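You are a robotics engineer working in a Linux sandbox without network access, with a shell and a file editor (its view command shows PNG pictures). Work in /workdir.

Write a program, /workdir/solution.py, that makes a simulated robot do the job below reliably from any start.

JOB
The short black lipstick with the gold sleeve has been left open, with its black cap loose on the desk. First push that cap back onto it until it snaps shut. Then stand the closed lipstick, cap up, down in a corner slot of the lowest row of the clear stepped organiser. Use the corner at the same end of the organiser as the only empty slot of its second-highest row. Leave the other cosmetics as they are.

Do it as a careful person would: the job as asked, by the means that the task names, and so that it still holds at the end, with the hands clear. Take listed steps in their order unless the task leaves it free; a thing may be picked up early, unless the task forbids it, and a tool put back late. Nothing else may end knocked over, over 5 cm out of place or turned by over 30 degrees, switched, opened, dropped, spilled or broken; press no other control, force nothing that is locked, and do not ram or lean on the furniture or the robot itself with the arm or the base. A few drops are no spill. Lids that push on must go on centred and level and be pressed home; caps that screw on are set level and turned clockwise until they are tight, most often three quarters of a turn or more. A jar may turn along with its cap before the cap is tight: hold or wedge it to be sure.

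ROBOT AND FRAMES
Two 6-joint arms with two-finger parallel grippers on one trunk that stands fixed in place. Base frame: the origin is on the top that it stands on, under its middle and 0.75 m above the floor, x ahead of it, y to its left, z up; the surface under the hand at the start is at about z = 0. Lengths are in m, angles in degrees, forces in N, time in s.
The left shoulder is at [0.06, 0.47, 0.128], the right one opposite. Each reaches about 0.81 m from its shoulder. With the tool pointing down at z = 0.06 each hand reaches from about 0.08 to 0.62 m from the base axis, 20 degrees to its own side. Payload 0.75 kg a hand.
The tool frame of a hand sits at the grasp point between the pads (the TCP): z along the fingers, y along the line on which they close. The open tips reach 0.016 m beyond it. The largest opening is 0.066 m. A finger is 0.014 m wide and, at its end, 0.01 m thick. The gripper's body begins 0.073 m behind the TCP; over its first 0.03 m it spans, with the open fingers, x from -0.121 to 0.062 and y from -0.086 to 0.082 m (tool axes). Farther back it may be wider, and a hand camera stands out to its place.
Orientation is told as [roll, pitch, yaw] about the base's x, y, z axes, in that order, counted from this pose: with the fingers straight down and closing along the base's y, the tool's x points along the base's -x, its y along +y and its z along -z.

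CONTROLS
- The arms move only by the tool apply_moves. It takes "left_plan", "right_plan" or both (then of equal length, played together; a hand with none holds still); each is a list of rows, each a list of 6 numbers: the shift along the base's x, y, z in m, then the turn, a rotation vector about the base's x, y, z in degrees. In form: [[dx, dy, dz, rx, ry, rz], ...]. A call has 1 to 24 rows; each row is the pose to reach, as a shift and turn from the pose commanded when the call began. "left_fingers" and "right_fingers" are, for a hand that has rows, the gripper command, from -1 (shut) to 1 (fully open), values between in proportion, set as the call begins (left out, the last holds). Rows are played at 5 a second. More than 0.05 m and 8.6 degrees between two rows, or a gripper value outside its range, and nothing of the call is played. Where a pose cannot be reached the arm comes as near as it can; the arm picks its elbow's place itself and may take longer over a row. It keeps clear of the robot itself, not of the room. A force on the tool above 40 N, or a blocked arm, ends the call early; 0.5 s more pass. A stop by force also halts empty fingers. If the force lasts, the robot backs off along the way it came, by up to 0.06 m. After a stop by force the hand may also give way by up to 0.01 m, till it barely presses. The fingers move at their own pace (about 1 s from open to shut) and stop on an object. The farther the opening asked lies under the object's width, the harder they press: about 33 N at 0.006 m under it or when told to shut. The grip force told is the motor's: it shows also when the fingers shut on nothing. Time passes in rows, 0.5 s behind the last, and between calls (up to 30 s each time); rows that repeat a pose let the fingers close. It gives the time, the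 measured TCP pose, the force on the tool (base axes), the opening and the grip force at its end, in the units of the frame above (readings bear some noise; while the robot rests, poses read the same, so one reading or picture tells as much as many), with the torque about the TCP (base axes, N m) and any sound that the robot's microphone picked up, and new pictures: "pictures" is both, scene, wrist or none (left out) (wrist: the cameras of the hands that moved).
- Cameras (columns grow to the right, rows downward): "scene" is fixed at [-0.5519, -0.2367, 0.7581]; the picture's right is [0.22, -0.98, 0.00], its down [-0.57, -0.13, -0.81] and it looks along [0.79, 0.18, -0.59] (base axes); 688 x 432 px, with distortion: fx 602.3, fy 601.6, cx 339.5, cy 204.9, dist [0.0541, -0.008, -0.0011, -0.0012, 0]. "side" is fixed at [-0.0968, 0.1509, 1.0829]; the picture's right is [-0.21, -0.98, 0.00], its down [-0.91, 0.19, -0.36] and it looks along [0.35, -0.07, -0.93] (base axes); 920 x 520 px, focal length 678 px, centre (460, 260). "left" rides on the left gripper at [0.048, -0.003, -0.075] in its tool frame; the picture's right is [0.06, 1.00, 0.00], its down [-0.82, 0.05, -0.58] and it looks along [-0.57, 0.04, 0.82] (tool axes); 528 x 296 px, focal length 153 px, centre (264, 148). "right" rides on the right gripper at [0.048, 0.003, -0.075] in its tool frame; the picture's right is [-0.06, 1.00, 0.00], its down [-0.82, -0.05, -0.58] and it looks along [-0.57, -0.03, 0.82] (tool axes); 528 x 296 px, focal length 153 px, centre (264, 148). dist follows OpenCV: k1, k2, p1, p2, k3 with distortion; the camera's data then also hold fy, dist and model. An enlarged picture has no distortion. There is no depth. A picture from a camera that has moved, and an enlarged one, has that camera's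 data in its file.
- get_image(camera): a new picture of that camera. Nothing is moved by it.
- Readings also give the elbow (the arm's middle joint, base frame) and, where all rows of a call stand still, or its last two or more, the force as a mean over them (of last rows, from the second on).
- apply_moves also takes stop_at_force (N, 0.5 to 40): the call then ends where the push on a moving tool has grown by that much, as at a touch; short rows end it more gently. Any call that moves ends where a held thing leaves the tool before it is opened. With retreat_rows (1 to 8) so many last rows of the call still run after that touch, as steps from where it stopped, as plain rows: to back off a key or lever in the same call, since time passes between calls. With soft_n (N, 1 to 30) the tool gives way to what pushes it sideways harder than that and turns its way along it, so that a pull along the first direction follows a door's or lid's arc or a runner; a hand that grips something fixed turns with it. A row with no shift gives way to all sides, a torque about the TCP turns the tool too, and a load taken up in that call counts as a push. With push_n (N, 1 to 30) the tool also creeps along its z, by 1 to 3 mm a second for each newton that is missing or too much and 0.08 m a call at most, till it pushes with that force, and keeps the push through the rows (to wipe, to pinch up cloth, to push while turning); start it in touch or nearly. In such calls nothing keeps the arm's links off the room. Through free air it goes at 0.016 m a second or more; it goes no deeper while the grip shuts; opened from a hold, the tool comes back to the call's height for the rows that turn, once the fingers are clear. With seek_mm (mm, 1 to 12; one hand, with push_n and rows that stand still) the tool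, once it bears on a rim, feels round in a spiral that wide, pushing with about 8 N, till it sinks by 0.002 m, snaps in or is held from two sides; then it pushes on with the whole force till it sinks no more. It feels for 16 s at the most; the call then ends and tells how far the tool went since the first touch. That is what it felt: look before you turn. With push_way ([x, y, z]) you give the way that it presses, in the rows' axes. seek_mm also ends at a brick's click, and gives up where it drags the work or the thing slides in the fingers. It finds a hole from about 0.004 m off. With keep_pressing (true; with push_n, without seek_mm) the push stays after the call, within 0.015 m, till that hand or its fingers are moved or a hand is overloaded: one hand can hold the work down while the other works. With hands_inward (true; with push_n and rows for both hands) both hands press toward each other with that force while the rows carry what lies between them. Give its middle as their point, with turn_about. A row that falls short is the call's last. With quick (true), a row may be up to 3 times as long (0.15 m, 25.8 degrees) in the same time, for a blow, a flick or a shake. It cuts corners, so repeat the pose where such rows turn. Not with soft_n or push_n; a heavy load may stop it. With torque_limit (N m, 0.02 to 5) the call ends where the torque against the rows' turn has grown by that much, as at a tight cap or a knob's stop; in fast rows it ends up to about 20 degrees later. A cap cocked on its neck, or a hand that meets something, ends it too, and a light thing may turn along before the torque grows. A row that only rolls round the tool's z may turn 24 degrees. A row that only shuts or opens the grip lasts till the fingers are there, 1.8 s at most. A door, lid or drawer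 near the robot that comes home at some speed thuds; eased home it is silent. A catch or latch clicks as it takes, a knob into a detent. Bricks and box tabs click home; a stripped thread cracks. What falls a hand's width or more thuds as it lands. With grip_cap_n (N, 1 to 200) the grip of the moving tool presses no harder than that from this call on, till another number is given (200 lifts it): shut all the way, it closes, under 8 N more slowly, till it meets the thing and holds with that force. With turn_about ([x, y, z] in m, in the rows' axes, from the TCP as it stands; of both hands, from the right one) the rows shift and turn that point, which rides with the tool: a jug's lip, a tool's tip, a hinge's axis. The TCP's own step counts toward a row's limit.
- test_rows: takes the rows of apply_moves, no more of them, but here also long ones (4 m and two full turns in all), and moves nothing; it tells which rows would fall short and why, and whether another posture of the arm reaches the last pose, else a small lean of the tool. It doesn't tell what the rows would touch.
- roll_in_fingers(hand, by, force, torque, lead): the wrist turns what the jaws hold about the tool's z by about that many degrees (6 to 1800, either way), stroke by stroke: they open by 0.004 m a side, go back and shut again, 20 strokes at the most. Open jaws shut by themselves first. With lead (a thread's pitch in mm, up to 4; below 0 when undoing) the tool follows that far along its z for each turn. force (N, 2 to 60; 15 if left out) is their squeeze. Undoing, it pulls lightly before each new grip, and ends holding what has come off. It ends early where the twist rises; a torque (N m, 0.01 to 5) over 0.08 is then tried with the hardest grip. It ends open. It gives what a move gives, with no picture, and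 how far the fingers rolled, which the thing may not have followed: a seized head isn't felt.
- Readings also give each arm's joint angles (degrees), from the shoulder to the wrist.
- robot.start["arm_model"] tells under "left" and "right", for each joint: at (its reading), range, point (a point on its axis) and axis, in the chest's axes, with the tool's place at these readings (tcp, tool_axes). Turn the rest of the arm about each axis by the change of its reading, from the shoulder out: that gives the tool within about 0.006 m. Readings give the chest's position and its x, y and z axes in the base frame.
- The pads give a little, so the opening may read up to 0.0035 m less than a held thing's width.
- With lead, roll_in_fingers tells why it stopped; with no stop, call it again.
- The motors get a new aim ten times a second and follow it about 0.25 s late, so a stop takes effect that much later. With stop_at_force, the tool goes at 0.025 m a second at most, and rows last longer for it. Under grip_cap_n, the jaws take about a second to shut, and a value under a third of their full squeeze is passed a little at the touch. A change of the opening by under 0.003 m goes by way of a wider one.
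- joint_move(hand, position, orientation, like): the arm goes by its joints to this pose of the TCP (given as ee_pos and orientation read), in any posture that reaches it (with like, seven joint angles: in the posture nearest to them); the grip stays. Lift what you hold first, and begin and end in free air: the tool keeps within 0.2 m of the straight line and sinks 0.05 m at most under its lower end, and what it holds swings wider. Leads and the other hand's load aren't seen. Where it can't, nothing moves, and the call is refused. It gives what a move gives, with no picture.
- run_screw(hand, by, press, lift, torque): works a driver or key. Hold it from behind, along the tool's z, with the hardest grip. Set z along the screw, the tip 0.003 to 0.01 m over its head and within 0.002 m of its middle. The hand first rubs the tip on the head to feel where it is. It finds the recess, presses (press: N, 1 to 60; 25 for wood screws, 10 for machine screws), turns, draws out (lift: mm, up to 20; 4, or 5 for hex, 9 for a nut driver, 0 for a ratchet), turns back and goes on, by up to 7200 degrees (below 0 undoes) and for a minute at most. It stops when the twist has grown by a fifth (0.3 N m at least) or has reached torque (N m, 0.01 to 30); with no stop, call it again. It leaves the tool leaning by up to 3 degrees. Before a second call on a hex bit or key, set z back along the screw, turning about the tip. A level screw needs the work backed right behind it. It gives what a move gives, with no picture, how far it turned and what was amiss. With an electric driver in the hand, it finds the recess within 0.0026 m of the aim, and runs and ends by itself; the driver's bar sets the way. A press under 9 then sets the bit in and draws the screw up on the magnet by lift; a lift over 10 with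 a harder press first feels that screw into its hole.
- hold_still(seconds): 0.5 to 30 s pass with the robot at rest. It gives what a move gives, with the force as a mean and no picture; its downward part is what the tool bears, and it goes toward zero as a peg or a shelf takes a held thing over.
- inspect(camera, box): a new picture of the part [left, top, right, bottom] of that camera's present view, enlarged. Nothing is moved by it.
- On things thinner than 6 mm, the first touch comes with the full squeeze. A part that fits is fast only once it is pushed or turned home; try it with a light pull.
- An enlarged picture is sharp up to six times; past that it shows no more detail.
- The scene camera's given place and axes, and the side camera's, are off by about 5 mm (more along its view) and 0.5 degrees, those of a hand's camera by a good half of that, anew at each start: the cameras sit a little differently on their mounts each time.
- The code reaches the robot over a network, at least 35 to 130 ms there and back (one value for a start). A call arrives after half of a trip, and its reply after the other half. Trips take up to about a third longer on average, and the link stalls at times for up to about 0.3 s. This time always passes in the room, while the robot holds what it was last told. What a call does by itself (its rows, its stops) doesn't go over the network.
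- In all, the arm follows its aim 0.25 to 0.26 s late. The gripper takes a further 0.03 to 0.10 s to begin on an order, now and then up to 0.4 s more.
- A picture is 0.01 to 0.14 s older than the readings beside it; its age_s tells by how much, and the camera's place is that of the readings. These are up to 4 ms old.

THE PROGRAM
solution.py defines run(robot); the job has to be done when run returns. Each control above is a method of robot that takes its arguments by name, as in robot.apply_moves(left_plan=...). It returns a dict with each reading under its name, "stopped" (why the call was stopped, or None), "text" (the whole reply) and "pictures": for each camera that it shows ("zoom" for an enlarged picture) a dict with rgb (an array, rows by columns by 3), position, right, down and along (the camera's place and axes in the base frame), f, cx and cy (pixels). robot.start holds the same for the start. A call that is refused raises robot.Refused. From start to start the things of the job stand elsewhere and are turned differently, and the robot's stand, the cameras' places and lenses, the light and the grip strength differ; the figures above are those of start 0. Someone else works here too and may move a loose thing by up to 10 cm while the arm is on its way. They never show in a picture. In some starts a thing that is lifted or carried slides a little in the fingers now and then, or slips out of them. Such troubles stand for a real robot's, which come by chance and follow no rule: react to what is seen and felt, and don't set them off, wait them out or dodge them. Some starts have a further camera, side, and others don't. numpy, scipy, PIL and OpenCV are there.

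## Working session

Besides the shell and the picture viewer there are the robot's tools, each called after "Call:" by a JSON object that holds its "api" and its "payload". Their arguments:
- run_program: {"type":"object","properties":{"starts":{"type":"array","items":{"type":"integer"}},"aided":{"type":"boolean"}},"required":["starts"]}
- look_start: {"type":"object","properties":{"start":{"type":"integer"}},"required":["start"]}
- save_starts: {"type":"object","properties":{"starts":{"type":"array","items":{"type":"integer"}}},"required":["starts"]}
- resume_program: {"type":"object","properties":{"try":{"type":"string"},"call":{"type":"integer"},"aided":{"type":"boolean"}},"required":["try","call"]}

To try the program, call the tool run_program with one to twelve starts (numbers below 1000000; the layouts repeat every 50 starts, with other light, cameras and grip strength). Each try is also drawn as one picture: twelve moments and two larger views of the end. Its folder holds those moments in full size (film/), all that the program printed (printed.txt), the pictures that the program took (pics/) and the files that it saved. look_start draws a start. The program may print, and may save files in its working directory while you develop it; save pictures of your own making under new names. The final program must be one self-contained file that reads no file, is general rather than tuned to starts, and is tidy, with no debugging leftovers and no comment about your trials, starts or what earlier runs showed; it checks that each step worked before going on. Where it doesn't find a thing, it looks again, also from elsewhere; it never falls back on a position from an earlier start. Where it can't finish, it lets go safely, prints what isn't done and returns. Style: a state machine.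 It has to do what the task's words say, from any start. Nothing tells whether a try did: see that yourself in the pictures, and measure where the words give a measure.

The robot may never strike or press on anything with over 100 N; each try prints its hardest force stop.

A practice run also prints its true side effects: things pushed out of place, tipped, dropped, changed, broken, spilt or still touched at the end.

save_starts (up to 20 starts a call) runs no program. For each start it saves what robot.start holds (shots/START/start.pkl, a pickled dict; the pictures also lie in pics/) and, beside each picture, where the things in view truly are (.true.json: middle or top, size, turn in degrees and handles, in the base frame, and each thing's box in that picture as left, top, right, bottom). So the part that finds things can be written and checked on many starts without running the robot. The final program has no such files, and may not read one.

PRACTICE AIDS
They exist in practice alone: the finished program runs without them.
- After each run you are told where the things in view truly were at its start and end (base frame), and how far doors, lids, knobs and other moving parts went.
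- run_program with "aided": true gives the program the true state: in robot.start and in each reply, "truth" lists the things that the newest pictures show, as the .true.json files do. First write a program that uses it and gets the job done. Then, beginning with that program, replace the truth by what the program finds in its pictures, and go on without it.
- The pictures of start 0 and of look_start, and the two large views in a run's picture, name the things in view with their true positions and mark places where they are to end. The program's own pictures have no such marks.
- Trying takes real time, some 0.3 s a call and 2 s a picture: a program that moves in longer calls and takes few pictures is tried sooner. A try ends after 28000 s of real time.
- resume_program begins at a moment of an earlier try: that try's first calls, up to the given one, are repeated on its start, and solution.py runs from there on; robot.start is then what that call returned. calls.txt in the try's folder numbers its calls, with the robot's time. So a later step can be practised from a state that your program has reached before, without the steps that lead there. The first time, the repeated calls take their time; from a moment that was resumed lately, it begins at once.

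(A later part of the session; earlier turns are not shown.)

```bash
cd /workdir; cat p3_org.py p4_arm.py
```

```text
# ---------------------------------------------------------------- the organiser

def rim_points(rows, columns):
    """Points on the plane of the rims, in the organiser's frame, by row and column lines.

    That frame lies on the desk under the middle of the front rim, with x toward the back.
    """
    rows, columns = (grid.ravel() for grid in np.meshgrid(rows, columns))
    return np.c_[rows * ROW_PITCH, (columns - COLUMNS / 2) * COLUMN_PITCH, FRONT_RIM + rows * ROW_RISE]


def between_lines(first, last):
    """Places along a line of slots that keep off the crossings."""
    return (np.arange(first, last)[:, None] + np.linspace(0.18, 0.82, 5)).ravel()


class Rims:
    """Stretches of the organiser's rims, which show as thin bright lines."""

    def __init__(self, lengthwise, rising):
        self.points = np.vstack([lengthwise, rising])
        self.tangents = np.repeat([[0, 1, 0], unit(np.array([ROW_PITCH, 0, ROW_RISE]))],
                                  [len(lengthwise), len(rising)], axis=0)

    def outline(self, pose, eye):
        points, tangents = pose.world(self.points), self.tangents @ pose.R.T
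        return points, tangents, unit(np.cross(tangents, points - eye)), np.ones(len(points), bool)

    def strength(self, view, grid, pixel_size):
        """How much brighter each sample is than both of its sides."""
        width = np.clip(2 * MM / pixel_size, 1.5, 7.0)
        profile = gaussian_filter1d(np.log(sample(view.grey, grid).mean(2) + 12), 0.7 * width, axis=1)
        sides = [np.roll(profile, way * int(round(2 * width)), 1) for way in (-1, 1)]
        return (profile - np.mean(sides, 0)) * (profile > np.maximum(*sides)) / 0.12

    def showing(self, view, pose):
        """For each point, how clearly the picture has a line there."""
        reach = max(0.8 * MM / view.pixel_size(pose.p), 1.0)
        return edge_offsets(view, self, *self.outline(pose, view.eye)[:3], reach)[2]


LOW_RIMS = Rims(rim_points(range(3), between_lines(0, COLUMNS)),
                rim_points(between_lines(0, 2), range(COLUMNS + 1)))
NO_RIMS = (Rims(rim_points([-1], between_lines(0, COLUMNS)),
                rim_points(between_lines(-1, 0), range(COLUMNS + 1))),
           Rims(rim_points(range(3), between_lines(-1, 0)), rim_points(between_lines(0, 2), [-1])),
           Rims(rim_points(range(3), between_lines(COLUMNS, COLUMNS + 1)),
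                rim_points(between_lines(0, 2), [COLUMNS + 1])))


def line_map(layer, degrees):
    """Where a map of the desk has a thin bright line that runs in the given direction."""
    way = np.array([np.sin(np.radians(degrees)), np.cos(np.radians(degrees))])
    stroke, flanks = np.zeros((7, 7), np.float32), np.zeros((7, 7), np.uint8)
    cv2.line(stroke, *np.round(3 + np.outer([-3, 3], way)).astype(int).tolist(), 1.0)
    flanks[tuple(np.round(3 + np.outer([-2.4, 2.4], way * [1, -1])).astype(int).T)] = 1
    along = cv2.filter2D(layer, -1, stroke / stroke.sum())
    lift = np.clip((along - cv2.dilate(along, flanks, borderType=cv2.BORDER_REFLECT)) / 0.05, 0, 1)
    return cv2.blur(cv2.dilate(lift, np.ones((2, 2))), (2, 2), anchor=(0, 0))


def grid_candidates(view, centre, radius, yaws, heights, count=8, cell=1.6 * MM):
    """Poses on the desk that put the most of the lower rims on bright lines; best first."""
    rims = Rims(rim_points(range(3), np.arange(0.5, COLUMNS)),
                rim_points([0.25, 0.75, 1.25, 1.75], range(COLUMNS + 1)))
    size, border = 2 * int(radius / cell) + 1, int(norm(rims.points).max() / cell) + 2
    steps = (np.arange(size + 2 * border) - size // 2 - border) * cell
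    desk = centre + np.stack(np.broadcast_arrays(steps[:, None], steps, 0.0), -1)
    smooth = cv2.GaussianBlur(np.log(view.grey + 12), (0, 0), 0.4 * cell / view.pixel_size(centre))

    @cache
    def layer(z):
        return sample(smooth, view.project(desk + z * UP))

    @cache
    def lines(z, degrees):
        return line_map(layer(z), degrees)

    found = []
    for height, yaw in product(heights, yaws):
        axes = rotation(np.radians(yaw) * UP)
        points, tangents, _, _ = rims.outline(Pose(centre + height * UP, axes), view.eye)
        rays = points - view.eye
        seen_as = tangents - rays * tangents[:, 2:] / rays[:, 2:]
        directions = np.round(np.degrees(np.arctan2(seen_as[:, 1], seen_as[:, 0])) / 15) % 12 * 15
        corners = np.round((points - centre) / cell).astype(int) + border
        score = sum(lines(z, degrees)[i:i + size, j:j + size]
                    for (i, j, _), z, degrees in zip(corners, points[:, 2], directions)) / len(points)
        peaks = (score == cv2.dilate(score, np.ones((9, 9)))) & (score > max(0.7 * score.max(), 0.3))
        found += [(score[i, j], Pose(desk[i + border, j + border] + height * UP, axes))
                  for i, j in np.argwhere(peaks)]
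    chosen = []
    for _, pose in sorted(found, key=lambda entry: -entry[0]):
        if len(chosen) < count and all(norm(pose.p - other.p) > 12 * MM for other in chosen):
            chosen.append(pose)
    return chosen


def find_organiser(view, centre, radius, yaws, heights=(0.0,), tilt=0.1, hidden=None,
                   in_view=0.9, least=0.5):
    """The organiser's pose: where its grid fits and goes no farther than it should. Or None."""
    best = None
    for guess, shift in product(grid_candidates(view, centre, radius, yaws, heights), (0, 3, -3)):
        guess = guess.shifted(shift * MM * guess.R[:, 0])
        pose, share = fit(view, LOW_RIMS, guess, hidden, slack=3 * MM, tilt=tilt)
        merit = share - 0.5 * max(rims.showing(view, pose).mean() for rims in NO_RIMS)
        if merit > least and view.shows(view.project(pose.world(LOW_RIMS.points))).mean() > in_view:
            best, least = pose, merit
    return best


def corner_column(view, organiser):
    """The end column on the side of the second-highest row's only empty slot; None if unclear.

    A thing shows its foot in the front half of its slot; an empty slot looks like the lower ones.
    """
    channels = cv2.split(np.log(cv2.GaussianBlur(view.rgb, (0, 0), 1) + 12))

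    def colours(row, column):
        points = rim_points(row + np.linspace(0.1, 0.55, 10), column + np.linspace(0.2, 0.8, 12))
        pixels = view.project(organiser.world(points))
        return np.stack([sample(channel, pixels) for channel in channels], -1)

    tints = []
    for column in range(COLUMNS):
        change = colours(ROWS - 2, column) - np.median(colours(ROWS - 3, column), 0)
        tints.append(np.percentile(np.maximum(np.ptp(change, axis=1), np.abs(change.mean(1)) / 5), 75))
    palest, next_palest = sorted(tints)[:2]
    if palest > 0.08 or next_palest < 2 * palest + 0.02:
        return None
    return 0 if np.argmin(tints) < COLUMNS / 2 else COLUMNS - 1


# ---------------------------------------------------------------- the arms

class Arm:
    """One arm. Its commands lead each joint by the sag and the friction that it has shown."""

    FRICTION = np.radians([0.12, 0.9, 0.33, 0.08, 0.17, 0.1])
    SAG = np.radians([0.0, -0.85, -0.25, 0.0, 0.0, 0.0])
    WIDEST = 66 * MM

    def __init__(self, robot, side):
        self.robot, self.side = robot, side
        model, chest = robot.start["arm_model"][side], np.array(robot.start["chest position"])
        self.real = [i for i, axis in enumerate(model["axis"]) if any(axis)]
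        self.joint_axes = unit(np.array(model["axis"])[self.real])
        self.joint_points = np.array(model["point"])[self.real] + chest
        self.model_joints = np.radians(model["at"])[self.real]
        self.model_tool = Pose(np.array(model["tcp"]) + chest,
                               Rotation.from_matrix(np.transpose(model["tool_axes"])).as_matrix())
        self.friction, self.sag = self.FRICTION.copy(), self.SAG.copy()
        self.heard = ""
        self.read(robot.start)
        self.commanded = self.pose
        self.camera = View(robot.start["pictures"][side])
        self.mount = Pose((self.camera.eye - self.pose.p) @ self.pose.R,
                          self.camera.axes @ self.pose.R)

    def read(self, reply):
        roll, pitch, yaw = reply[self.side + "_orientation"]
        self.pose = Pose(np.array(reply[self.side + "_ee_pos"]), tool_axes(yaw, -pitch, roll))
        self.joints = self.refine(self.pose, np.radians(reply[self.side + "_joint angles"])[self.real])
        self.width = reply[self.side + "_gripper_width"]
        self.heard += reply.get("heard") or ""

    # Kinematics.

    def chain(self, joints):
        """The tool's pose and its Jacobian."""
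        turned, moved, lines = np.eye(3), np.zeros(3), []
        for axis, point, angle in zip(self.joint_axes, self.joint_points, joints - self.model_joints):
            lines.append((turned @ axis, turned @ point + moved))
            turn = rotation(axis * angle)
            moved, turned = moved + turned @ (point - turn @ point), turned @ turn
        tool = Pose(turned @ self.model_tool.p + moved, turned @ self.model_tool.R)
        return tool, np.array([np.r_[np.cross(a, tool.p - p), a] for a, p in lines]).T

    def refine(self, pose, joints):
        for _ in range(40):
            tool, jacobian = self.chain(joints)
            error = np.r_[pose.p - tool.p, turn_between(tool.R, pose.R)]
            step = np.linalg.solve(jacobian.T @ jacobian + 1e-8 * np.eye(6), jacobian.T @ error)
            joints = joints + step * min(1.0, 0.3 / max(np.abs(step).max(), 1e-9))
            if np.abs(step).max() < 1e-6:
                break
        return joints

    def bearing(self, point):
        """Degrees from straight ahead to the point, about this arm's waist."""
        x, y, _ = point - self.joint_points[0]
        return np.degrees(np.arctan2(y, x))

    def solve(self, pose):
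        """Joint angles for the pose, with the elbow up and the wrist not flipped."""
        waist, yaw = self.bearing(pose.p), np.degrees(np.arctan2(-pose.R[0, 1], pose.R[1, 1]))
        joints = self.refine(pose, np.radians([waist, 0, 90, 0, 90, waist - yaw]))
        return (joints + np.pi) % (2 * np.pi) - np.pi

    def nudged(self, joints, point, by):
        """The pose that shifts a point which rides with the tool, and leaves the wrist joints."""
        tool, jacobian = self.chain(joints)
        motion = jacobian[:3] + np.cross(jacobian[3:].T, point - tool.p).T
        return self.chain(joints + np.r_[np.linalg.solve(motion[:, :3], by), 0, 0, 0])[0]

    def route(self, start, goal, step):
        """Joint angles that take the tool along a straight line, easing in and out."""
        first, last = self.chain(start)[0], self.solve(goal)
        stages = [self.chain(joints)[0].R for joints in np.linspace(start, last, 5)]
        turn = 4 * max(norm(turn_between(a, b)) for a, b in zip(stages, stages[1:]))
        count = max(norm(goal.p - first.p) / step, np.degrees(max(turn, np.abs(last - start).max())) / 6)
        path = []
        for t in np.linspace(0, 1, int(1.5 * count) + 2)[1:]:
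            t = t * t * (3 - 2 * t)
            joints = start + t * (last - start)
            path.append(self.refine(Pose(first.p + t * (goal.p - first.p), self.chain(joints)[0].R), joints))

    def rows(self, poses):
        """The poses as shifts and turns from the commanded one; the turns may pass half a turn."""
        rows, last = [], np.zeros(3)
        for p, R in poses:
            turn = turn_between(self.commanded.R, R)
            last = min(turn, turn - 2 * np.pi * unit(turn), key=lambda option: norm(option - last))
            rows.append(np.r_[p - self.commanded.p, np.degrees(last)].tolist())
        return rows

    def can_reach(self, poses, margin):
        """Whether the arm can go to the first pose and through the others, with room to all sides."""
        way = self.route(self.joints, poses[0], 0.05)
        way = [self.chain(joints)[0] for joints in way[len(way) // 6::len(way) // 6 + 1]]
        sides = margin * np.array([[1, 0, 0], [0, 1, 0], [-1, 0, 0], [0, -1, 0]])
        way += [pose.shifted(side) for pose in poses for side in sides]
        try:
            reply = self.robot.test_rows(**{self.side + "_plan": self.rows(way)})
        except self.robot.Refused:
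            return False
        return "every row is in reach" in reply["text"]

    # Motion.

    def play(self, poses, **options):
        for first in range(0, len(poses), 24):
            batch = poses[first:first + 24]
            reply = self.robot.apply_moves(**{self.side + "_plan": self.rows(batch)}, **options)
            self.read(reply)
            if reply["stopped"] or "out of reach" in reply["text"]:
                self.commanded = self.pose
                raise Setback(f"the arm stopped short: {reply['stopped'] or 'out of reach'}")
            self.commanded = batch[-1]

    def move(self, goal, step=0.025, free=True, **options):
        """Moves straight to the pose. Only a move through free air teaches sag and friction."""
        start = self.joints
        path = self.route(start, goal, step)
        change = np.diff(np.vstack([start, path]), axis=0)
        way = np.sign(change) * (np.abs(change).sum(0) > np.radians(0.08))
        aims = list(path + self.sag + self.friction * way)
        aims += [aims[-1]] * 2 + [path[-1] + self.sag]
        self.play([self.chain(joints)[0] for joints in aims], **options)
        if not free:
            return
        short = np.clip(path[-1] - self.joints, -0.02, 0.02)
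        if np.abs(path[-1] - start).max() > np.radians(5):
            self.sag += 0.6 * short
        else:
            self.sag += 0.35 * short
            self.friction = np.clip(self.friction + 0.2 * short * way[-1],
                                    0.6 * self.FRICTION, 1.5 * self.FRICTION)

    def travel(self, goal, height, **options):
        """Goes up, over and down to the pose, with the TCP no lower than the height on the way."""
        if self.pose.p[2] < height - 0.02:
            self.move(self.pose.shifted((height - self.pose.p[2]) * UP), step=0.015)
        if goal.p[2] < height - 0.02:
            self.move(goal.shifted((height - goal.p[2]) * UP))
        self.move(goal, **options)

    def nudge(self, point, by, **options):
        self.move(self.nudged(self.joints, point, by), step=4 * MM, **options)

    def settle(self, goal, within=1 * MM):
        for _ in range(4):
            if norm(goal.p - self.pose.p) < within:
                break
            self.nudge(self.pose.p, goal.p - self.pose.p)

    def push(self, way, force, rows):
        """Goes on that way until it presses with the force."""
        self.play([self.commanded] * rows, push_n=force, push_way=way.tolist())
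        self.commanded = self.pose

    def reset_command(self):
        """In free air, after a push or a stop: gives the robot a known pose to count rows from."""
        aim = self.chain(self.joints + self.sag)[0]
        angles = Rotation.from_matrix(aim.R @ tool_axes(0)).as_euler("xyz", degrees=True)
        with suppress(self.robot.Refused):
            self.read(self.robot.joint_move(hand=self.side, position=aim.p.tolist(),
                                            orientation=angles.tolist()))
            self.commanded = aim

    def opened(self, width):
        """The option of a move that sets the fingers to this width."""
        return {self.side + "_fingers": 2 * width / self.WIDEST - 1}

    def fingers(self, width):
        self.play([self.commanded] * 6, **self.opened(width))

    # The hand's camera.

    def look(self):
        return View(self.robot.get_image(camera=self.side)["pictures"][self.side])

    def zoom(self, points, margin):
        self.camera.eye = self.pose.p + self.pose.R @ self.mount.p
        self.camera.axes = self.mount.R @ self.pose.R.T
        return enlarge(self.robot, self.side, self.camera, points, margin)

    def pose_in(self, view):
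        """The tool's pose when the hand's camera took the picture."""
        axes = view.axes.T @ self.mount.R
        return Pose(view.eye - axes @ self.mount.p, axes)
```

```bash
cd /workdir; cat p5_hand.py; cat dev.py
```

```text
LEAN = 15.0           # of the tool against the axis of the thing that it grips
OPENING = 40 * MM
TRAVEL_HEIGHT = 0.125  # of the TCP on its way over the desk
IN_SIGHT = np.array([35, 0, 105]) * MM  # in the tool's frame: seen well, past a held cap too


def grip_pose(thing, height, yaw, lean=LEAN):
    return Pose(thing.at(height), aligning(UP, thing.axis) @ tool_axes(yaw, lean))


def look_pose(point, axes):
    return Pose(point - axes @ IN_SIGHT, axes)


def usual_hold(model):
    """How a thing sits in the tool's frame when it is gripped as planned."""
    return Pose(np.zeros(3)).into(grip_pose(Pose(np.zeros(3)), model.grip, 0))


def holding(held, foot, yaw, up=UP, tilt=0.0):
    """The tool's pose that has a held thing's foot there and its top tilted toward the camera."""
    axes = tool_axes(yaw, LEAN + tilt)
    axis = rotation(np.radians(tilt) * unit(np.cross(up, axes[:, 0]))) @ up
    axes = aligning(axes @ held.axis, axis) @ axes
    return Pose(foot - axes @ held.p, axes)


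class Hand(Arm):
    """The working arm. load is the model of what it holds, held that thing's pose in the tool,
    and origin the place on the desk where that stood."""

    load = held = origin = None

    @property
    def thing(self):
        return self.held.out_of(self.pose)

    @property
    def holds_well(self):
        """Whether the thing sits so that it can be worked with."""
        lean = np.degrees(np.arctan2(-self.held.axis[0], -self.held.axis[2]))
        return 7 < lean < 30 and abs(self.held.p @ self.held.axis + self.load.grip) < 10 * MM

    def yaws(self, place, widest=180):
        """Yaws for working at a place; first those that face sideways, where the arm is finest."""
        offs = sorted(range(-widest, widest + 1, 15), key=abs)
        return [self.bearing(place) - 90 - off for off in offs]

    # Seeing.

    def cover(self, view):
        """Tells which points the held thing hides in the picture."""
        if self.load is None:
            return None
        thing, top = self.held.out_of(self.pose_in(view)), self.load.height
        return lambda points, eye: thing.hides(points, eye, BODY_RADIUS + 0.5 * MM, -0.5 * MM, top)

    def spot(self, model, guess, radius):
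        """A thing's pose, from a close look within the radius of the guess."""
        view = self.zoom([guess.p, guess.at(model.height)], radius + 12 * MM)
        cover = self.cover(view)
        fits = [fit(view, model, place, cover, slack=3 * MM)
                for place in model.search(view, guess, radius, cover, count=3)]
        pose, share = max(fits, key=lambda entry: entry[1], default=(None, 0))
        if share < 0.7:
            raise Setback(f"the {model.name} is not where it was")
        return pose

    def fit_held(self, view, model, held, **options):
        tool = self.pose_in(view)

        def behind_fingers(points, eye):
            local = tool.local(points)
            return (local[..., 2] < 18.5 * MM) & (np.abs(local[..., 1]) > 6.5 * MM)

        pose, share = fit(view, model, held.out_of(tool), behind_fingers, **options)
        return pose.into(tool), share

    def measure_load(self, model=None):
        """Finds how the thing sits in the fingers; model is what it should have become by now."""
        model = model or self.load
        if self.width < 10 * MM:
            self.load = None
            raise Setback(f"the {model.name} is not in the fingers")
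        foot = self.load.height - model.height
        view = self.zoom([self.thing.at(foot - 8 * MM), self.thing.at(self.load.height)], 13 * MM)
        best, (least, leeway) = 0, (0.6, 14 * MM) if model is self.load else (0.85, 7 * MM)
        for swing, slide in product((0, -12, 12, -24, 24), (0, 5, -5, 10)):
            turn = rotation([0, np.radians(swing), 0])
            guess = Pose(turn @ self.held.at(foot - slide * MM), turn @ self.held.R)
            held, share = self.fit_held(view, model, guess, slack=3 * MM, tilt=5)
            if share > best + 0.05 and abs(self.held.local(held.p)[2] - foot) < leeway:
                found, best = held, share
            if best > 0.9:
                break
        if best < least:
            raise Setback(f"the {model.name} cannot be made out in the fingers")
        self.load, self.held = model, found

    def follow_load(self, view):
        """Checks in a picture that the thing still sits as it did."""
        held, share = self.fit_held(view, self.load, self.held, slack=1.5 * MM, tilt=0.3)
        if share < 0.5 or norm(held.p - self.held.p) > 1.2 * MM or self.width < 10 * MM:
            self.measure_load()
        else:
            self.held = Pose(held.p, self.held.R)

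    # Handling.

    def way_down(self, model, thing, yaw, lean):
        low = grip_pose(thing, model.grip, yaw, lean)
        return [look_pose(thing.at(model.height / 2), low.R), low.shifted(30 * MM * UP), low]

    def choose_grip(self, model, thing, neighbour):
        """Yaw and lean for a grip that is in reach and keeps the fingers off the neighbour."""
        gap = neighbour.p - thing.p if neighbour else UP
        for margin, lean, yaw in product((20 * MM, 8 * MM, 0), (LEAN, 25, 35), self.yaws(thing.p)):
            clear = norm(gap) > 60 * MM or abs(unit(gap) @ tool_axes(yaw)[:, 1]) < 0.6
            if clear and self.can_reach(self.way_down(model, thing, yaw, lean), margin):
                return yaw, lean
        raise Setback(f"the {model.name} is out of reach")

    def grip(self, model, thing, neighbour=None):
        """Grips a standing thing from above."""
        for _ in range(3):
            yaw, lean = self.choose_grip(model, thing, neighbour)
            self.travel(self.way_down(model, thing, yaw, lean)[0], TRAVEL_HEIGHT, **self.opened(OPENING))
            thing = self.spot(model, thing, 45 * MM)
            if self.can_reach(self.way_down(model, thing, yaw, lean), 6 * MM):
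                break
        for height, within in ((model.height + 25 * MM, 3 * MM), (model.grip, 1 * MM)):
            self.move(grip_pose(thing, height, yaw, lean), step=0.012)
            self.settle(grip_pose(thing, height, yaw, lean), within)
            thing = self.spot(model, thing, 8 * MM)
        held = thing.into(self.pose)
        self.fingers(0)
        self.load, self.origin = model, thing.p * [1, 1, 0]
        self.held = Pose(held.p * [1, 0, 1], aligning(UP, unit(held.axis * [1, 0, 1])))
        if abs(self.width - 2 * BODY_RADIUS) > 4 * MM:
            self.release()
            raise Setback(f"the fingers missed the {model.name}")

    def release(self):
        self.load = None
        self.fingers(OPENING)

    def rise(self, by):
        """Draws straight up, away from whatever it touches."""
        self.move(self.pose.shifted(by * UP), step=0.008, free=False)
        self.reset_command()


import pickle as _pk, traceback as _tb, time as _time
np.set_printoptions(precision=1, suppress=True, linewidth=200)
_LOG = []; _FITS = []; _NOTES = []
def note(*a):
    t = next((o['time'] for n, k, o in _LOG[::-1] if 'time' in o), 0)
    _NOTES.append('#%d t=%.0f ' % (len(_LOG) - 1, t) + ' '.join(str(x) for x in a))
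class _Rec:
    def __init__(s, r): s._r = r; s.start = r.start; s.Refused = r.Refused; _LOG.append(('start', {}, r.start))
    def __getattr__(s, n):
        def f(**k):
            try: o = getattr(s._r, n)(**k)
            except s.Refused as e: note('REFUSED', n, str(e)[:200]); raise
            _LOG.append((n, k, o))
            if o.get('stopped'): note('STOPPED', o['stopped'])
            if o.get('heard'): note('HEARD', o['heard'])
            return o
        return f
_vinit = View.__init__
def _vi(self, p): _vinit(self, p); self.n = len(_LOG) - 1
View.__init__ = _vi
_fit = fit
def fit(view, model, guess, hidden=None, **k):
    pose, share = _fit(view, model, guess, hidden, **k)
    pts, _, _, seen = model.outline(pose, view.eye)
    if hidden: seen = seen & ~hidden(pts, view.eye)
    if not _FITS or _FITS[-1][0] is not view: _FITS.append((view, {}))
    d = _FITS[-1][1]; key = getattr(model, 'name', 'org')
    if key not in d or share > d[key][2]: d[key] = (view.project(pts), seen, share)
    return pose, share
def _show(x):
    if isinstance(x, Pose): return 'P%s ax%s' % (x.p * 1000, np.degrees(x.axis[:2]))
    if isinstance(x, Round): return x.name
    if isinstance(x, tuple): return ' '.join(_show(a) for a in x)
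    if isinstance(x, np.ndarray): return str(x * 1000 if np.abs(x).max() < .2 else x)
    if isinstance(x, float): return '%.1f' % x
    return getattr(x, '__name__', str(x)[:20])
def _shares(): return ' '.join('%s=%.2f' % (k[:4], v[2]) for k, v in _FITS[-1][1].items()) if _FITS else ''
def _wrap(cls, name, extra=lambda s: ''):
    f = getattr(cls, name)
    def g(self, *a, **k):
        try: r = f(self, *a, **k)
        except Setback as e:
            if not hasattr(e, 'told'): note('SETBACK in', name, ':', e, '|', _shares()); e.told = 1
            raise
        note(name, '->', _show(r), extra(self)); return r
    g.__name__ = name; setattr(cls, name, g)
for _n, _f in list(vars(Job).items()):
    if callable(_f) and _n not in ('__init__', 'run', 'views', 'mouth', 'put_cap', 'slot', 'over_slot', 'slot_view', 'bare_spots', 'cap_offset', 'slot_offset', 'choose_slot', 'find_slot_again', 'find', 'first_yaw'): _wrap(Job, _n)
_wrap(Job, 'find', lambda s: _shares())
for _n in ('choose_slot', 'find_slot_again'): _wrap(Job, _n, lambda s: 'col %s slot %s %s' % (s.column, _show(s.slot()), _shares()))
_wrap(Job, 'cap_offset', lambda s: 'lip %s capTilt %s %s' % (_show(s.lipstick), np.degrees(s.hand.thing.axis @ s.mouth().R)[:2], _shares()))
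_wrap(Job, 'slot_offset', lambda s: 'slot %s tilt %s %s' % (_show(s.slot()), np.degrees(s.hand.thing.axis @ s.slot().R)[:2], _shares()))
_wrap(Hand, 'choose_grip')
_wrap(Hand, 'spot', lambda s: _shares())
for _n in ('measure_load', 'grip'): _wrap(Hand, _n, lambda s: 'held %s w=%.1f %s' % (_show(s.held), s.width * 1000, _shares()))
_wrap(Hand, 'push', lambda s: '%s F%s' % (s.pose.p * 1000, _LOG[-1][2].get('right_mean force')))
_MOVES = []
_mv = Arm.move
def _move(self, goal, step=0.025, free=True, **o):
    start, sag, fr = self.joints.copy(), self.sag.copy(), self.friction.copy(); path = self.route(start, goal, step)
    _mv(self, goal, step, free, **o)
    if self.side == 'right': _MOVES.append(dict(n=len(_LOG) - 1, start=start, path=path, sag=sag, fr=fr, end=self.joints.copy(), free=free))
Arm.move = _move
def _dump():
    _pk.dump(_MOVES, open('moves.pkl', 'wb'))
    open('notes.txt', 'w').write('\n'.join(_NOTES) + '\n')
    _pk.dump(_LOG, open('log.pkl', 'wb'))
    ims = []
    for view, fits in _FITS:
        im = np.ascontiguousarray((255 * (view.rgb[..., ::-1] / 255) ** .75).astype(np.uint8))
        for j, (p, seen, share) in enumerate(fits.values()):
            for a in p[seen & view.shows(p)]: cv2.circle(im, (int(round(a[0])), int(round(a[1]))), 0, [(0, 255, 0), (255, 255, 0), (0, 0, 255)][j % 3], -1)
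        im = cv2.resize(im, (528, 296), interpolation=cv2.INTER_AREA)[:, 84:-84].copy()
        cv2.putText(im, '#%d ' % view.n + ' '.join('%s %.2f' % (k[:4], f[2]) for k, f in fits.items()), (3, 14), 0, .45, (0, 255, 255)); ims.append(im)
    for k in range(0, len(ims), 20):
        part = ims[k:k + 20]; part += [np.zeros_like(part[0])] * (-len(part) % 5)
        cv2.imwrite('fits%d.png' % (k // 20), np.vstack([np.hstack(part[i:i + 5]) for i in range(0, len(part), 5)]))
_run = run
def run(robot):
    try: _run(_Rec(robot))
    except Exception: print(_tb.format_exc()); note(_tb.format_exc())
    finally: _dump()
```

```bash
cd /workdir; cat p6_job.py
```

```text
# ---------------------------------------------------------------- the job

HOOK_TILT = 20.0
DESK = np.array([0.2, -0.15, 0.0])  # the middle of the desk in the right hand's reach
REST = Pose(np.array([0.3, -0.42, 0.25]), tool_axes(0))
VANTAGES = [Pose(np.array(place), tool_axes(yaw, -10))
            for place, yaw in (([0.24, -0.18, 0.22], 0), ([0.14, -0.24, 0.2], 75),
                               ([0.18, -0.12, 0.2], -60), ([0.08, -0.2, 0.2], 0))]


class Job:
    """A state machine: each state takes one step, checks it and returns the next state."""

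    MOST_SETBACKS = 12

    def __init__(self, robot):
        self.robot, self.hand = robot, Hand(robot, "right")
        self.cameras = [name for name in ("scene", "side") if name in robot.start["pictures"]]
        self.organiser = self.column = None
        self.lipstick = self.yaw = self.upright = None

    @property
    def snapped(self):
        return "snap" in self.hand.heard

    def run(self):
        state, setbacks = self.make_way, 0
        while state:
            try:
                state = state()
            except (Setback, self.robot.Refused) as setback:
                print(f"{state.__name__}: {setback}")
                setbacks += 1
                state = self.recover if setbacks <= self.MOST_SETBACKS else self.give_up

    # Looking around.

    def views(self):
        """Wide pictures, each with the means to enlarge it: first from here, then from elsewhere."""
        hand = self.hand
        for place in (None, REST, *VANTAGES):
            if place:
                hand.travel(place, 0.2)
            for name in self.cameras if place is None or place is REST else ():
                view = View(self.robot.get_image(camera=name)["pictures"][name])
                yield view, partial(enlarge, self.robot, name, view)
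            yield hand.look(), hand.zoom

    def find(self, *models):
        """The first of these things that is seen standing on the desk, as (model, pose)."""
        for view, zoom in self.views():
            for model in models:
                for guess in model.search(view, Pose(DESK), 0.3, count=4):
                    close = zoom([guess.p, guess.at(model.height)], 20 * MM)
                    for place in model.search(close, guess, 8 * MM):
                        if fit(close, model, place, slack=3 * MM, tilt=3)[1] > 0.8:
                            return model, place
        raise Setback(f"the {models[0].name} is nowhere to be seen")

    def bare_spots(self):
        """Places that suit the hand and where a picture shows nothing; last, the load's own."""
        waist = self.hand.joint_points[0] * [1, 1, 0]
        spots = sorted((waist + radius * rotation(np.radians(bearing) * UP)[:, 0]
                        for radius in (0.25, 0.28) for bearing in range(60, 101, 8)),
                       key=lambda spot: norm(spot - self.hand.pose.p))
        patch = np.array(list(product(range(-44, 45, 2), range(-44, 45, 2), [0]))) * MM
        patch = patch[norm(patch) < 45 * MM]
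        for view, _ in self.views():
            shade = np.log(view.grey + 12)
            detail = np.abs(cv2.GaussianBlur(shade, (0, 0), 1.5) - cv2.GaussianBlur(shade, (0, 0), 4))
            for spot in spots:
                pixels = view.project(spot + patch)
                lit = sample(view.grey, pixels).min() > 0.7 * np.median(view.grey)
                if view.shows(pixels).all() and lit and sample(detail, pixels).max() < 0.06:
                    yield spot
        yield self.hand.origin

    def first_yaw(self, place, held, steps):
        """A yaw at which the held thing can be brought over the place at these heights and tilts."""
        for yaw in self.hand.yaws(place, widest=90):
            if self.hand.can_reach([holding(held, place + z * UP, yaw, UP, tilt) for z, tilt in steps], 18 * MM):
                return yaw
        return None

    def capping_yaw(self, place):
        held = self.hand.held if self.hand.load is CAP else usual_hold(CAP)
        return self.first_yaw(place, held, ((0.1, 0), (OPEN_HEIGHT + 15 * MM, HOOK_TILT),
                                            (OPEN_HEIGHT, HOOK_TILT), (BASE_HEIGHT, 0)))

    # States: getting ready.

    def make_way(self):
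        """Takes the left hand off the working side."""
        left = Arm(self.robot, "left")
        if left.pose.p[1] < 0.3:
            left.travel(Pose(REST.p * [1, -1, 1], REST.R), 0.19)
        self.hand.reset_command()
        return self.choose_slot

    def choose_slot(self):
        """Finds the organiser and reads from its second-highest row which corner is meant."""
        hand = self.hand
        for view, _ in self.views():
            rough = find_organiser(view, DESK + [0.1, 0, 0], 0.3, range(0, 360, 3))
            for x in (-0.02, 0.01) if rough else ():
                place = rough.world(np.array([x, 0, 0.2]))
                hand.travel(Pose(place, tool_axes(rough.heading, LEAN)), 0.2)
                close = hand.zoom(rough.world(rim_points([-1, ROWS], [0, COLUMNS])), 35 * MM)
                found = find_organiser(close, rough.p, 0.05, rough.heading + np.arange(-9, 10, 3),
                                       (-0.01, 0.0, 0.01), 5, hand.cover(close), least=0.75)
                if found and self.column is None:
                    self.column = corner_column(close, found)
                if found and self.column is not None:
                    self.organiser = found
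                    return self.take_stock
        raise Setback("the organiser's empty slot cannot be made out")

    def take_stock(self):
        """Decides from what is in the hand and on the desk what has to be done next."""
        hand = self.hand
        if self.organiser is None:
            return self.choose_slot
        if hand.load is OPEN or hand.load and not hand.holds_well:
            return self.set_down
        if hand.load is CLOSED:
            return self.carry
        model, self.lipstick = self.find(OPEN) if hand.load else self.find(OPEN, CLOSED)
        if model is CLOSED:
            hand.grip(CLOSED, self.lipstick)
            return self.press
        self.yaw = self.capping_yaw(self.lipstick.p)
        if self.yaw is None:
            return self.set_down if hand.load else self.take_lipstick
        return self.bring_cap if hand.load else self.take_cap

    def take_lipstick(self):
        """Picks up an open lipstick that stands where the hand has no room to cap it."""
        self.hand.grip(OPEN, self.lipstick, self.find(CAP)[1])
        self.hand.rise(30 * MM)
        self.hand.measure_load()
        return self.set_down

    def set_down(self):
        """Stands the held thing on a bare part of the desk."""
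        hand = self.hand
        for spot in self.bare_spots():
            yaw = self.first_yaw(spot, hand.held, ((0.08, 0), (0, 0)))
            if yaw is not None:
                break
        else:
            raise Setback("there is no room on the desk")
        hand.travel(holding(hand.held, spot + 25 * MM * UP, yaw), 0.08 + hand.load.grip)
        with suppress(Setback):
            hand.measure_load()
        hand.move(holding(hand.held, spot + 12 * MM * UP, yaw), step=0.008, free=False)
        hand.push(-UP, 3, 12)
        hand.release()
        hand.rise(80 * MM)
        return self.take_stock

    # States: capping.

    def take_cap(self):
        hand = self.hand
        hand.grip(CAP, self.find(CAP)[1], self.lipstick)
        hand.rise(80 * MM)
        hand.measure_load()
        return self.take_stock

    def bring_cap(self):
        """Brings the cap, tilted, to just above the lipstick."""
        hand = self.hand
        upright = holding(hand.held, self.lipstick.p, self.yaw).R
        hand.travel(look_pose(self.lipstick.at(OPEN_HEIGHT / 2), upright), TRAVEL_HEIGHT)
        hand.measure_load()
        self.lipstick = hand.spot(OPEN, self.lipstick, 45 * MM)
        self.put_cap(self.mouth(), 5, 16, HOOK_TILT, step=10 * MM)
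        self.lipstick = hand.spot(OPEN, self.lipstick, 10 * MM)
        return self.hook

    def mouth(self):
        """The frame at the top of the sleeve, with x toward the hand's camera."""
        up = self.lipstick.axis
        facing = unit(across(tool_axes(self.yaw)[:, 0], up))
        return Pose(self.lipstick.at(OPEN_HEIGHT), np.c_[facing, np.cross(up, facing), up])

    def put_cap(self, mouth, x, z, tilt, **options):
        foot = mouth.world(np.array([x, 0, z]) * MM)
        self.hand.move(holding(self.hand.held, foot, self.yaw, mouth.axis, tilt), **options)

    def cap_offset(self):
        """Where the cap's opening is, in mm from the top of the sleeve, by one picture of both."""
        hand = self.hand
        view = hand.zoom([self.lipstick.p, hand.thing.at(10 * MM)], 12 * MM)
        hand.follow_load(view)
        self.lipstick, share = fit(view, OPEN, self.lipstick, hand.cover(view), slack=3 * MM)
        if share < 0.6:
            raise Setback("the lipstick has moved")
        return self.mouth().local(hand.held.out_of(hand.pose_in(view)).p) / MM

    def hook(self):
        """Lowers the tilted cap's low lip in front of the sleeve and draws it back against it."""
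        hand = self.hand
        self.put_cap(self.mouth(), 4.5, 4.5, HOOK_TILT, step=4 * MM)
        for _ in range(10):
            miss = [4, 0, 0.7] - self.cap_offset()
            if (np.abs(miss) < [1.5, 0.6, 0.8]).all():
                break
            miss[2] += 1.5 * (abs(miss[1]) > 1.2)
            hand.nudge(hand.thing.p, self.mouth().R @ miss * MM)
        else:
            raise Setback("the cap would not line up with the sleeve")
        self.upright = self.mouth().R
        hand.nudge(hand.thing.p, self.upright[:, 0] * (miss[0] - 6.5) * MM, free=False)
        if self.cap_offset()[0] < -1.2:
            raise Setback("the cap's lip passed over the sleeve")
        return self.slide_on

    def slide_on(self):
        """Rights the cap about its hooked lip and slides it down the sleeve."""
        depth = 0
        for x, farther, tilt in ((-2.5, 1.3, 20), (-2, 1.8, 13), (-1, 3, 6), *[(0, 4, 0)] * 7):
            mouth = Pose(self.lipstick.p + OPEN_HEIGHT * self.upright[:, 2], self.upright)
            self.put_cap(mouth, x, -depth - farther, tilt, step=2 * MM, free=False)
            offset = self.cap_offset()
            depth = max(-offset[2], 0.7)
            if norm(offset[:2]) > 2.5:
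                break
            if depth > 8:
                self.put_cap(self.mouth(), 0, -20, 0, step=2 * MM, free=False)
                return self.press
        raise Setback("the cap did not go over the sleeve")

    def press(self):
        """Presses the cap home, then lifts by it: the lipstick has to come along, at full length."""
        hand = self.hand
        for force in (12, 20, 28):
            hand.push(-hand.thing.axis, force, 10)
            if self.snapped:
                break
        hand.rise(45 * MM)
        hand.measure_load(CLOSED)
        return self.take_stock

    # States: putting it away.

    def slot(self):
        """The frame on the floor of the chosen slot."""
        x, y, _ = rim_points(0.5, self.column + 0.5)[0]
        return Pose(self.organiser.world(np.array([x, y, SLOT_FLOOR])), self.organiser.R)

    def over_slot(self, height):
        """The tool's pose with the lipstick over the slot, and its body turned off the tall things."""
        slot = self.slot()
        yaw = slot.heading + (20 if self.column else -20)
        return holding(self.hand.held, slot.at(height), yaw, slot.axis)

    def slot_view(self, margin):
        inward = -3 if self.column else 3
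        corner = rim_points([0, 2], [self.column + 0.5, self.column + 0.5 + inward])
        return self.hand.zoom(self.organiser.world(corner), margin)

    def find_slot_again(self):
        """Finds the organiser anew after a longer move, which shifts what the arm reads."""
        view, known = self.slot_view(40 * MM), self.organiser
        found = find_organiser(view, known.p, 18 * MM, known.heading + np.arange(-6, 7, 3),
                               (-0.008, 0.0, 0.008), 5, self.hand.cover(view), 0.4)
        if found is None:
            self.organiser = None
            raise Setback("the organiser is not where it was")
        self.organiser = found
        return view

    def carry(self):
        """Carries the closed lipstick to above the slot, held so that it arrives upright below."""
        hand = self.hand
        for height in (125 * MM, 65 * MM):
            pose = self.over_slot(height)
            hand.travel(pose, pose.p[2])
            hand.measure_load()
            self.find_slot_again()
        slot, low = self.slot(), hand.solve(self.over_slot(8 * MM))
        hand.move(hand.nudged(low, slot.at(8 * MM), 35 * MM * slot.axis), step=5 * MM)
        return self.lower

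    def slot_offset(self):
        """Where the lipstick's foot is from the middle of the slot's floor, by one picture of both."""
        hand = self.hand
        view = self.slot_view(18 * MM)
        hand.follow_load(view)
        self.organiser, share = fit(view, LOW_RIMS, self.organiser, hand.cover(view), slack=3 * MM, tilt=3)
        if share < 0.4:
            raise Setback("the slot is lost from sight")
        return self.slot().local(hand.held.out_of(hand.pose_in(view)).p)

    def lower(self):
        """Lowers the lipstick into the slot, centring it on the way, and sets it on the floor."""
        hand, aimed_at = self.hand, np.inf
        for _ in range(14):
            offset = self.slot_offset()
            height, aside = offset[2], norm(offset[:2])
            landed = height < 1.5 * MM or aimed_at + 1.5 * MM < height < 5 * MM
            if landed and aside < 3.5 * MM:
                return self.let_go
            centred = aside < (1.3 if height > 25 * MM else 2 if height > 8 * MM else 3.5) * MM
            down = min(height + 0.5 * MM, 13 * MM) if centred else 0
            aimed_at = height - down
            hand.nudge(hand.thing.p, -self.organiser.R @ np.r_[0.8 * offset[:2], down], free=height > 35 * MM)
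        raise Setback("the lipstick would not go down into the slot")

    def let_go(self):
        """Lets go, draws back and sees that the lipstick stands in the slot."""
        hand = self.hand
        hand.release()
        for lift in (45 * MM, 20 * MM, 20 * MM):
            hand.rise(lift)
            lipstick, share = fit(self.find_slot_again(), CLOSED, self.slot(), slack=4 * MM)
            if share > 0.5 and (np.abs(self.slot().local(lipstick.p)) < np.array([5, 5, 9]) * MM).all():
                return self.finish
        raise Setback("the lipstick does not stand in the slot")

    def finish(self):
        print("Done: the lipstick is capped and stands in the corner slot.")
        with suppress(Setback, self.robot.Refused):
            self.hand.travel(REST, 0.2)

    # States: when something went wrong.

    def recover(self):
        """Draws back and checks what the hand still holds."""
        hand = self.hand
        if hand.pose.p[2] < 0.11:
            hand.rise(50 * MM)
        hand.reset_command()
        if hand.load is None:
            return self.take_stock
        for model in (CLOSED, CAP) if hand.load is CAP else (hand.load,):
            with suppress(Setback):
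                hand.measure_load(model)
                return self.take_stock
            if hand.load is None:
                return self.take_stock
        return self.set_down

    def give_up(self):
        """Puts down what the hand holds and takes the hand away."""
        print("Not done: the lipstick is", "capped, but not" if self.snapped else "neither capped nor",
              "in its slot.")
        for _ in range(3):
            with suppress(Setback, self.robot.Refused):
                self.hand.rise(30 * MM)
                if self.hand.load:
                    self.set_down()
                self.hand.travel(REST, 0.2)
                return


def run(robot):
    Job(robot).run()
```

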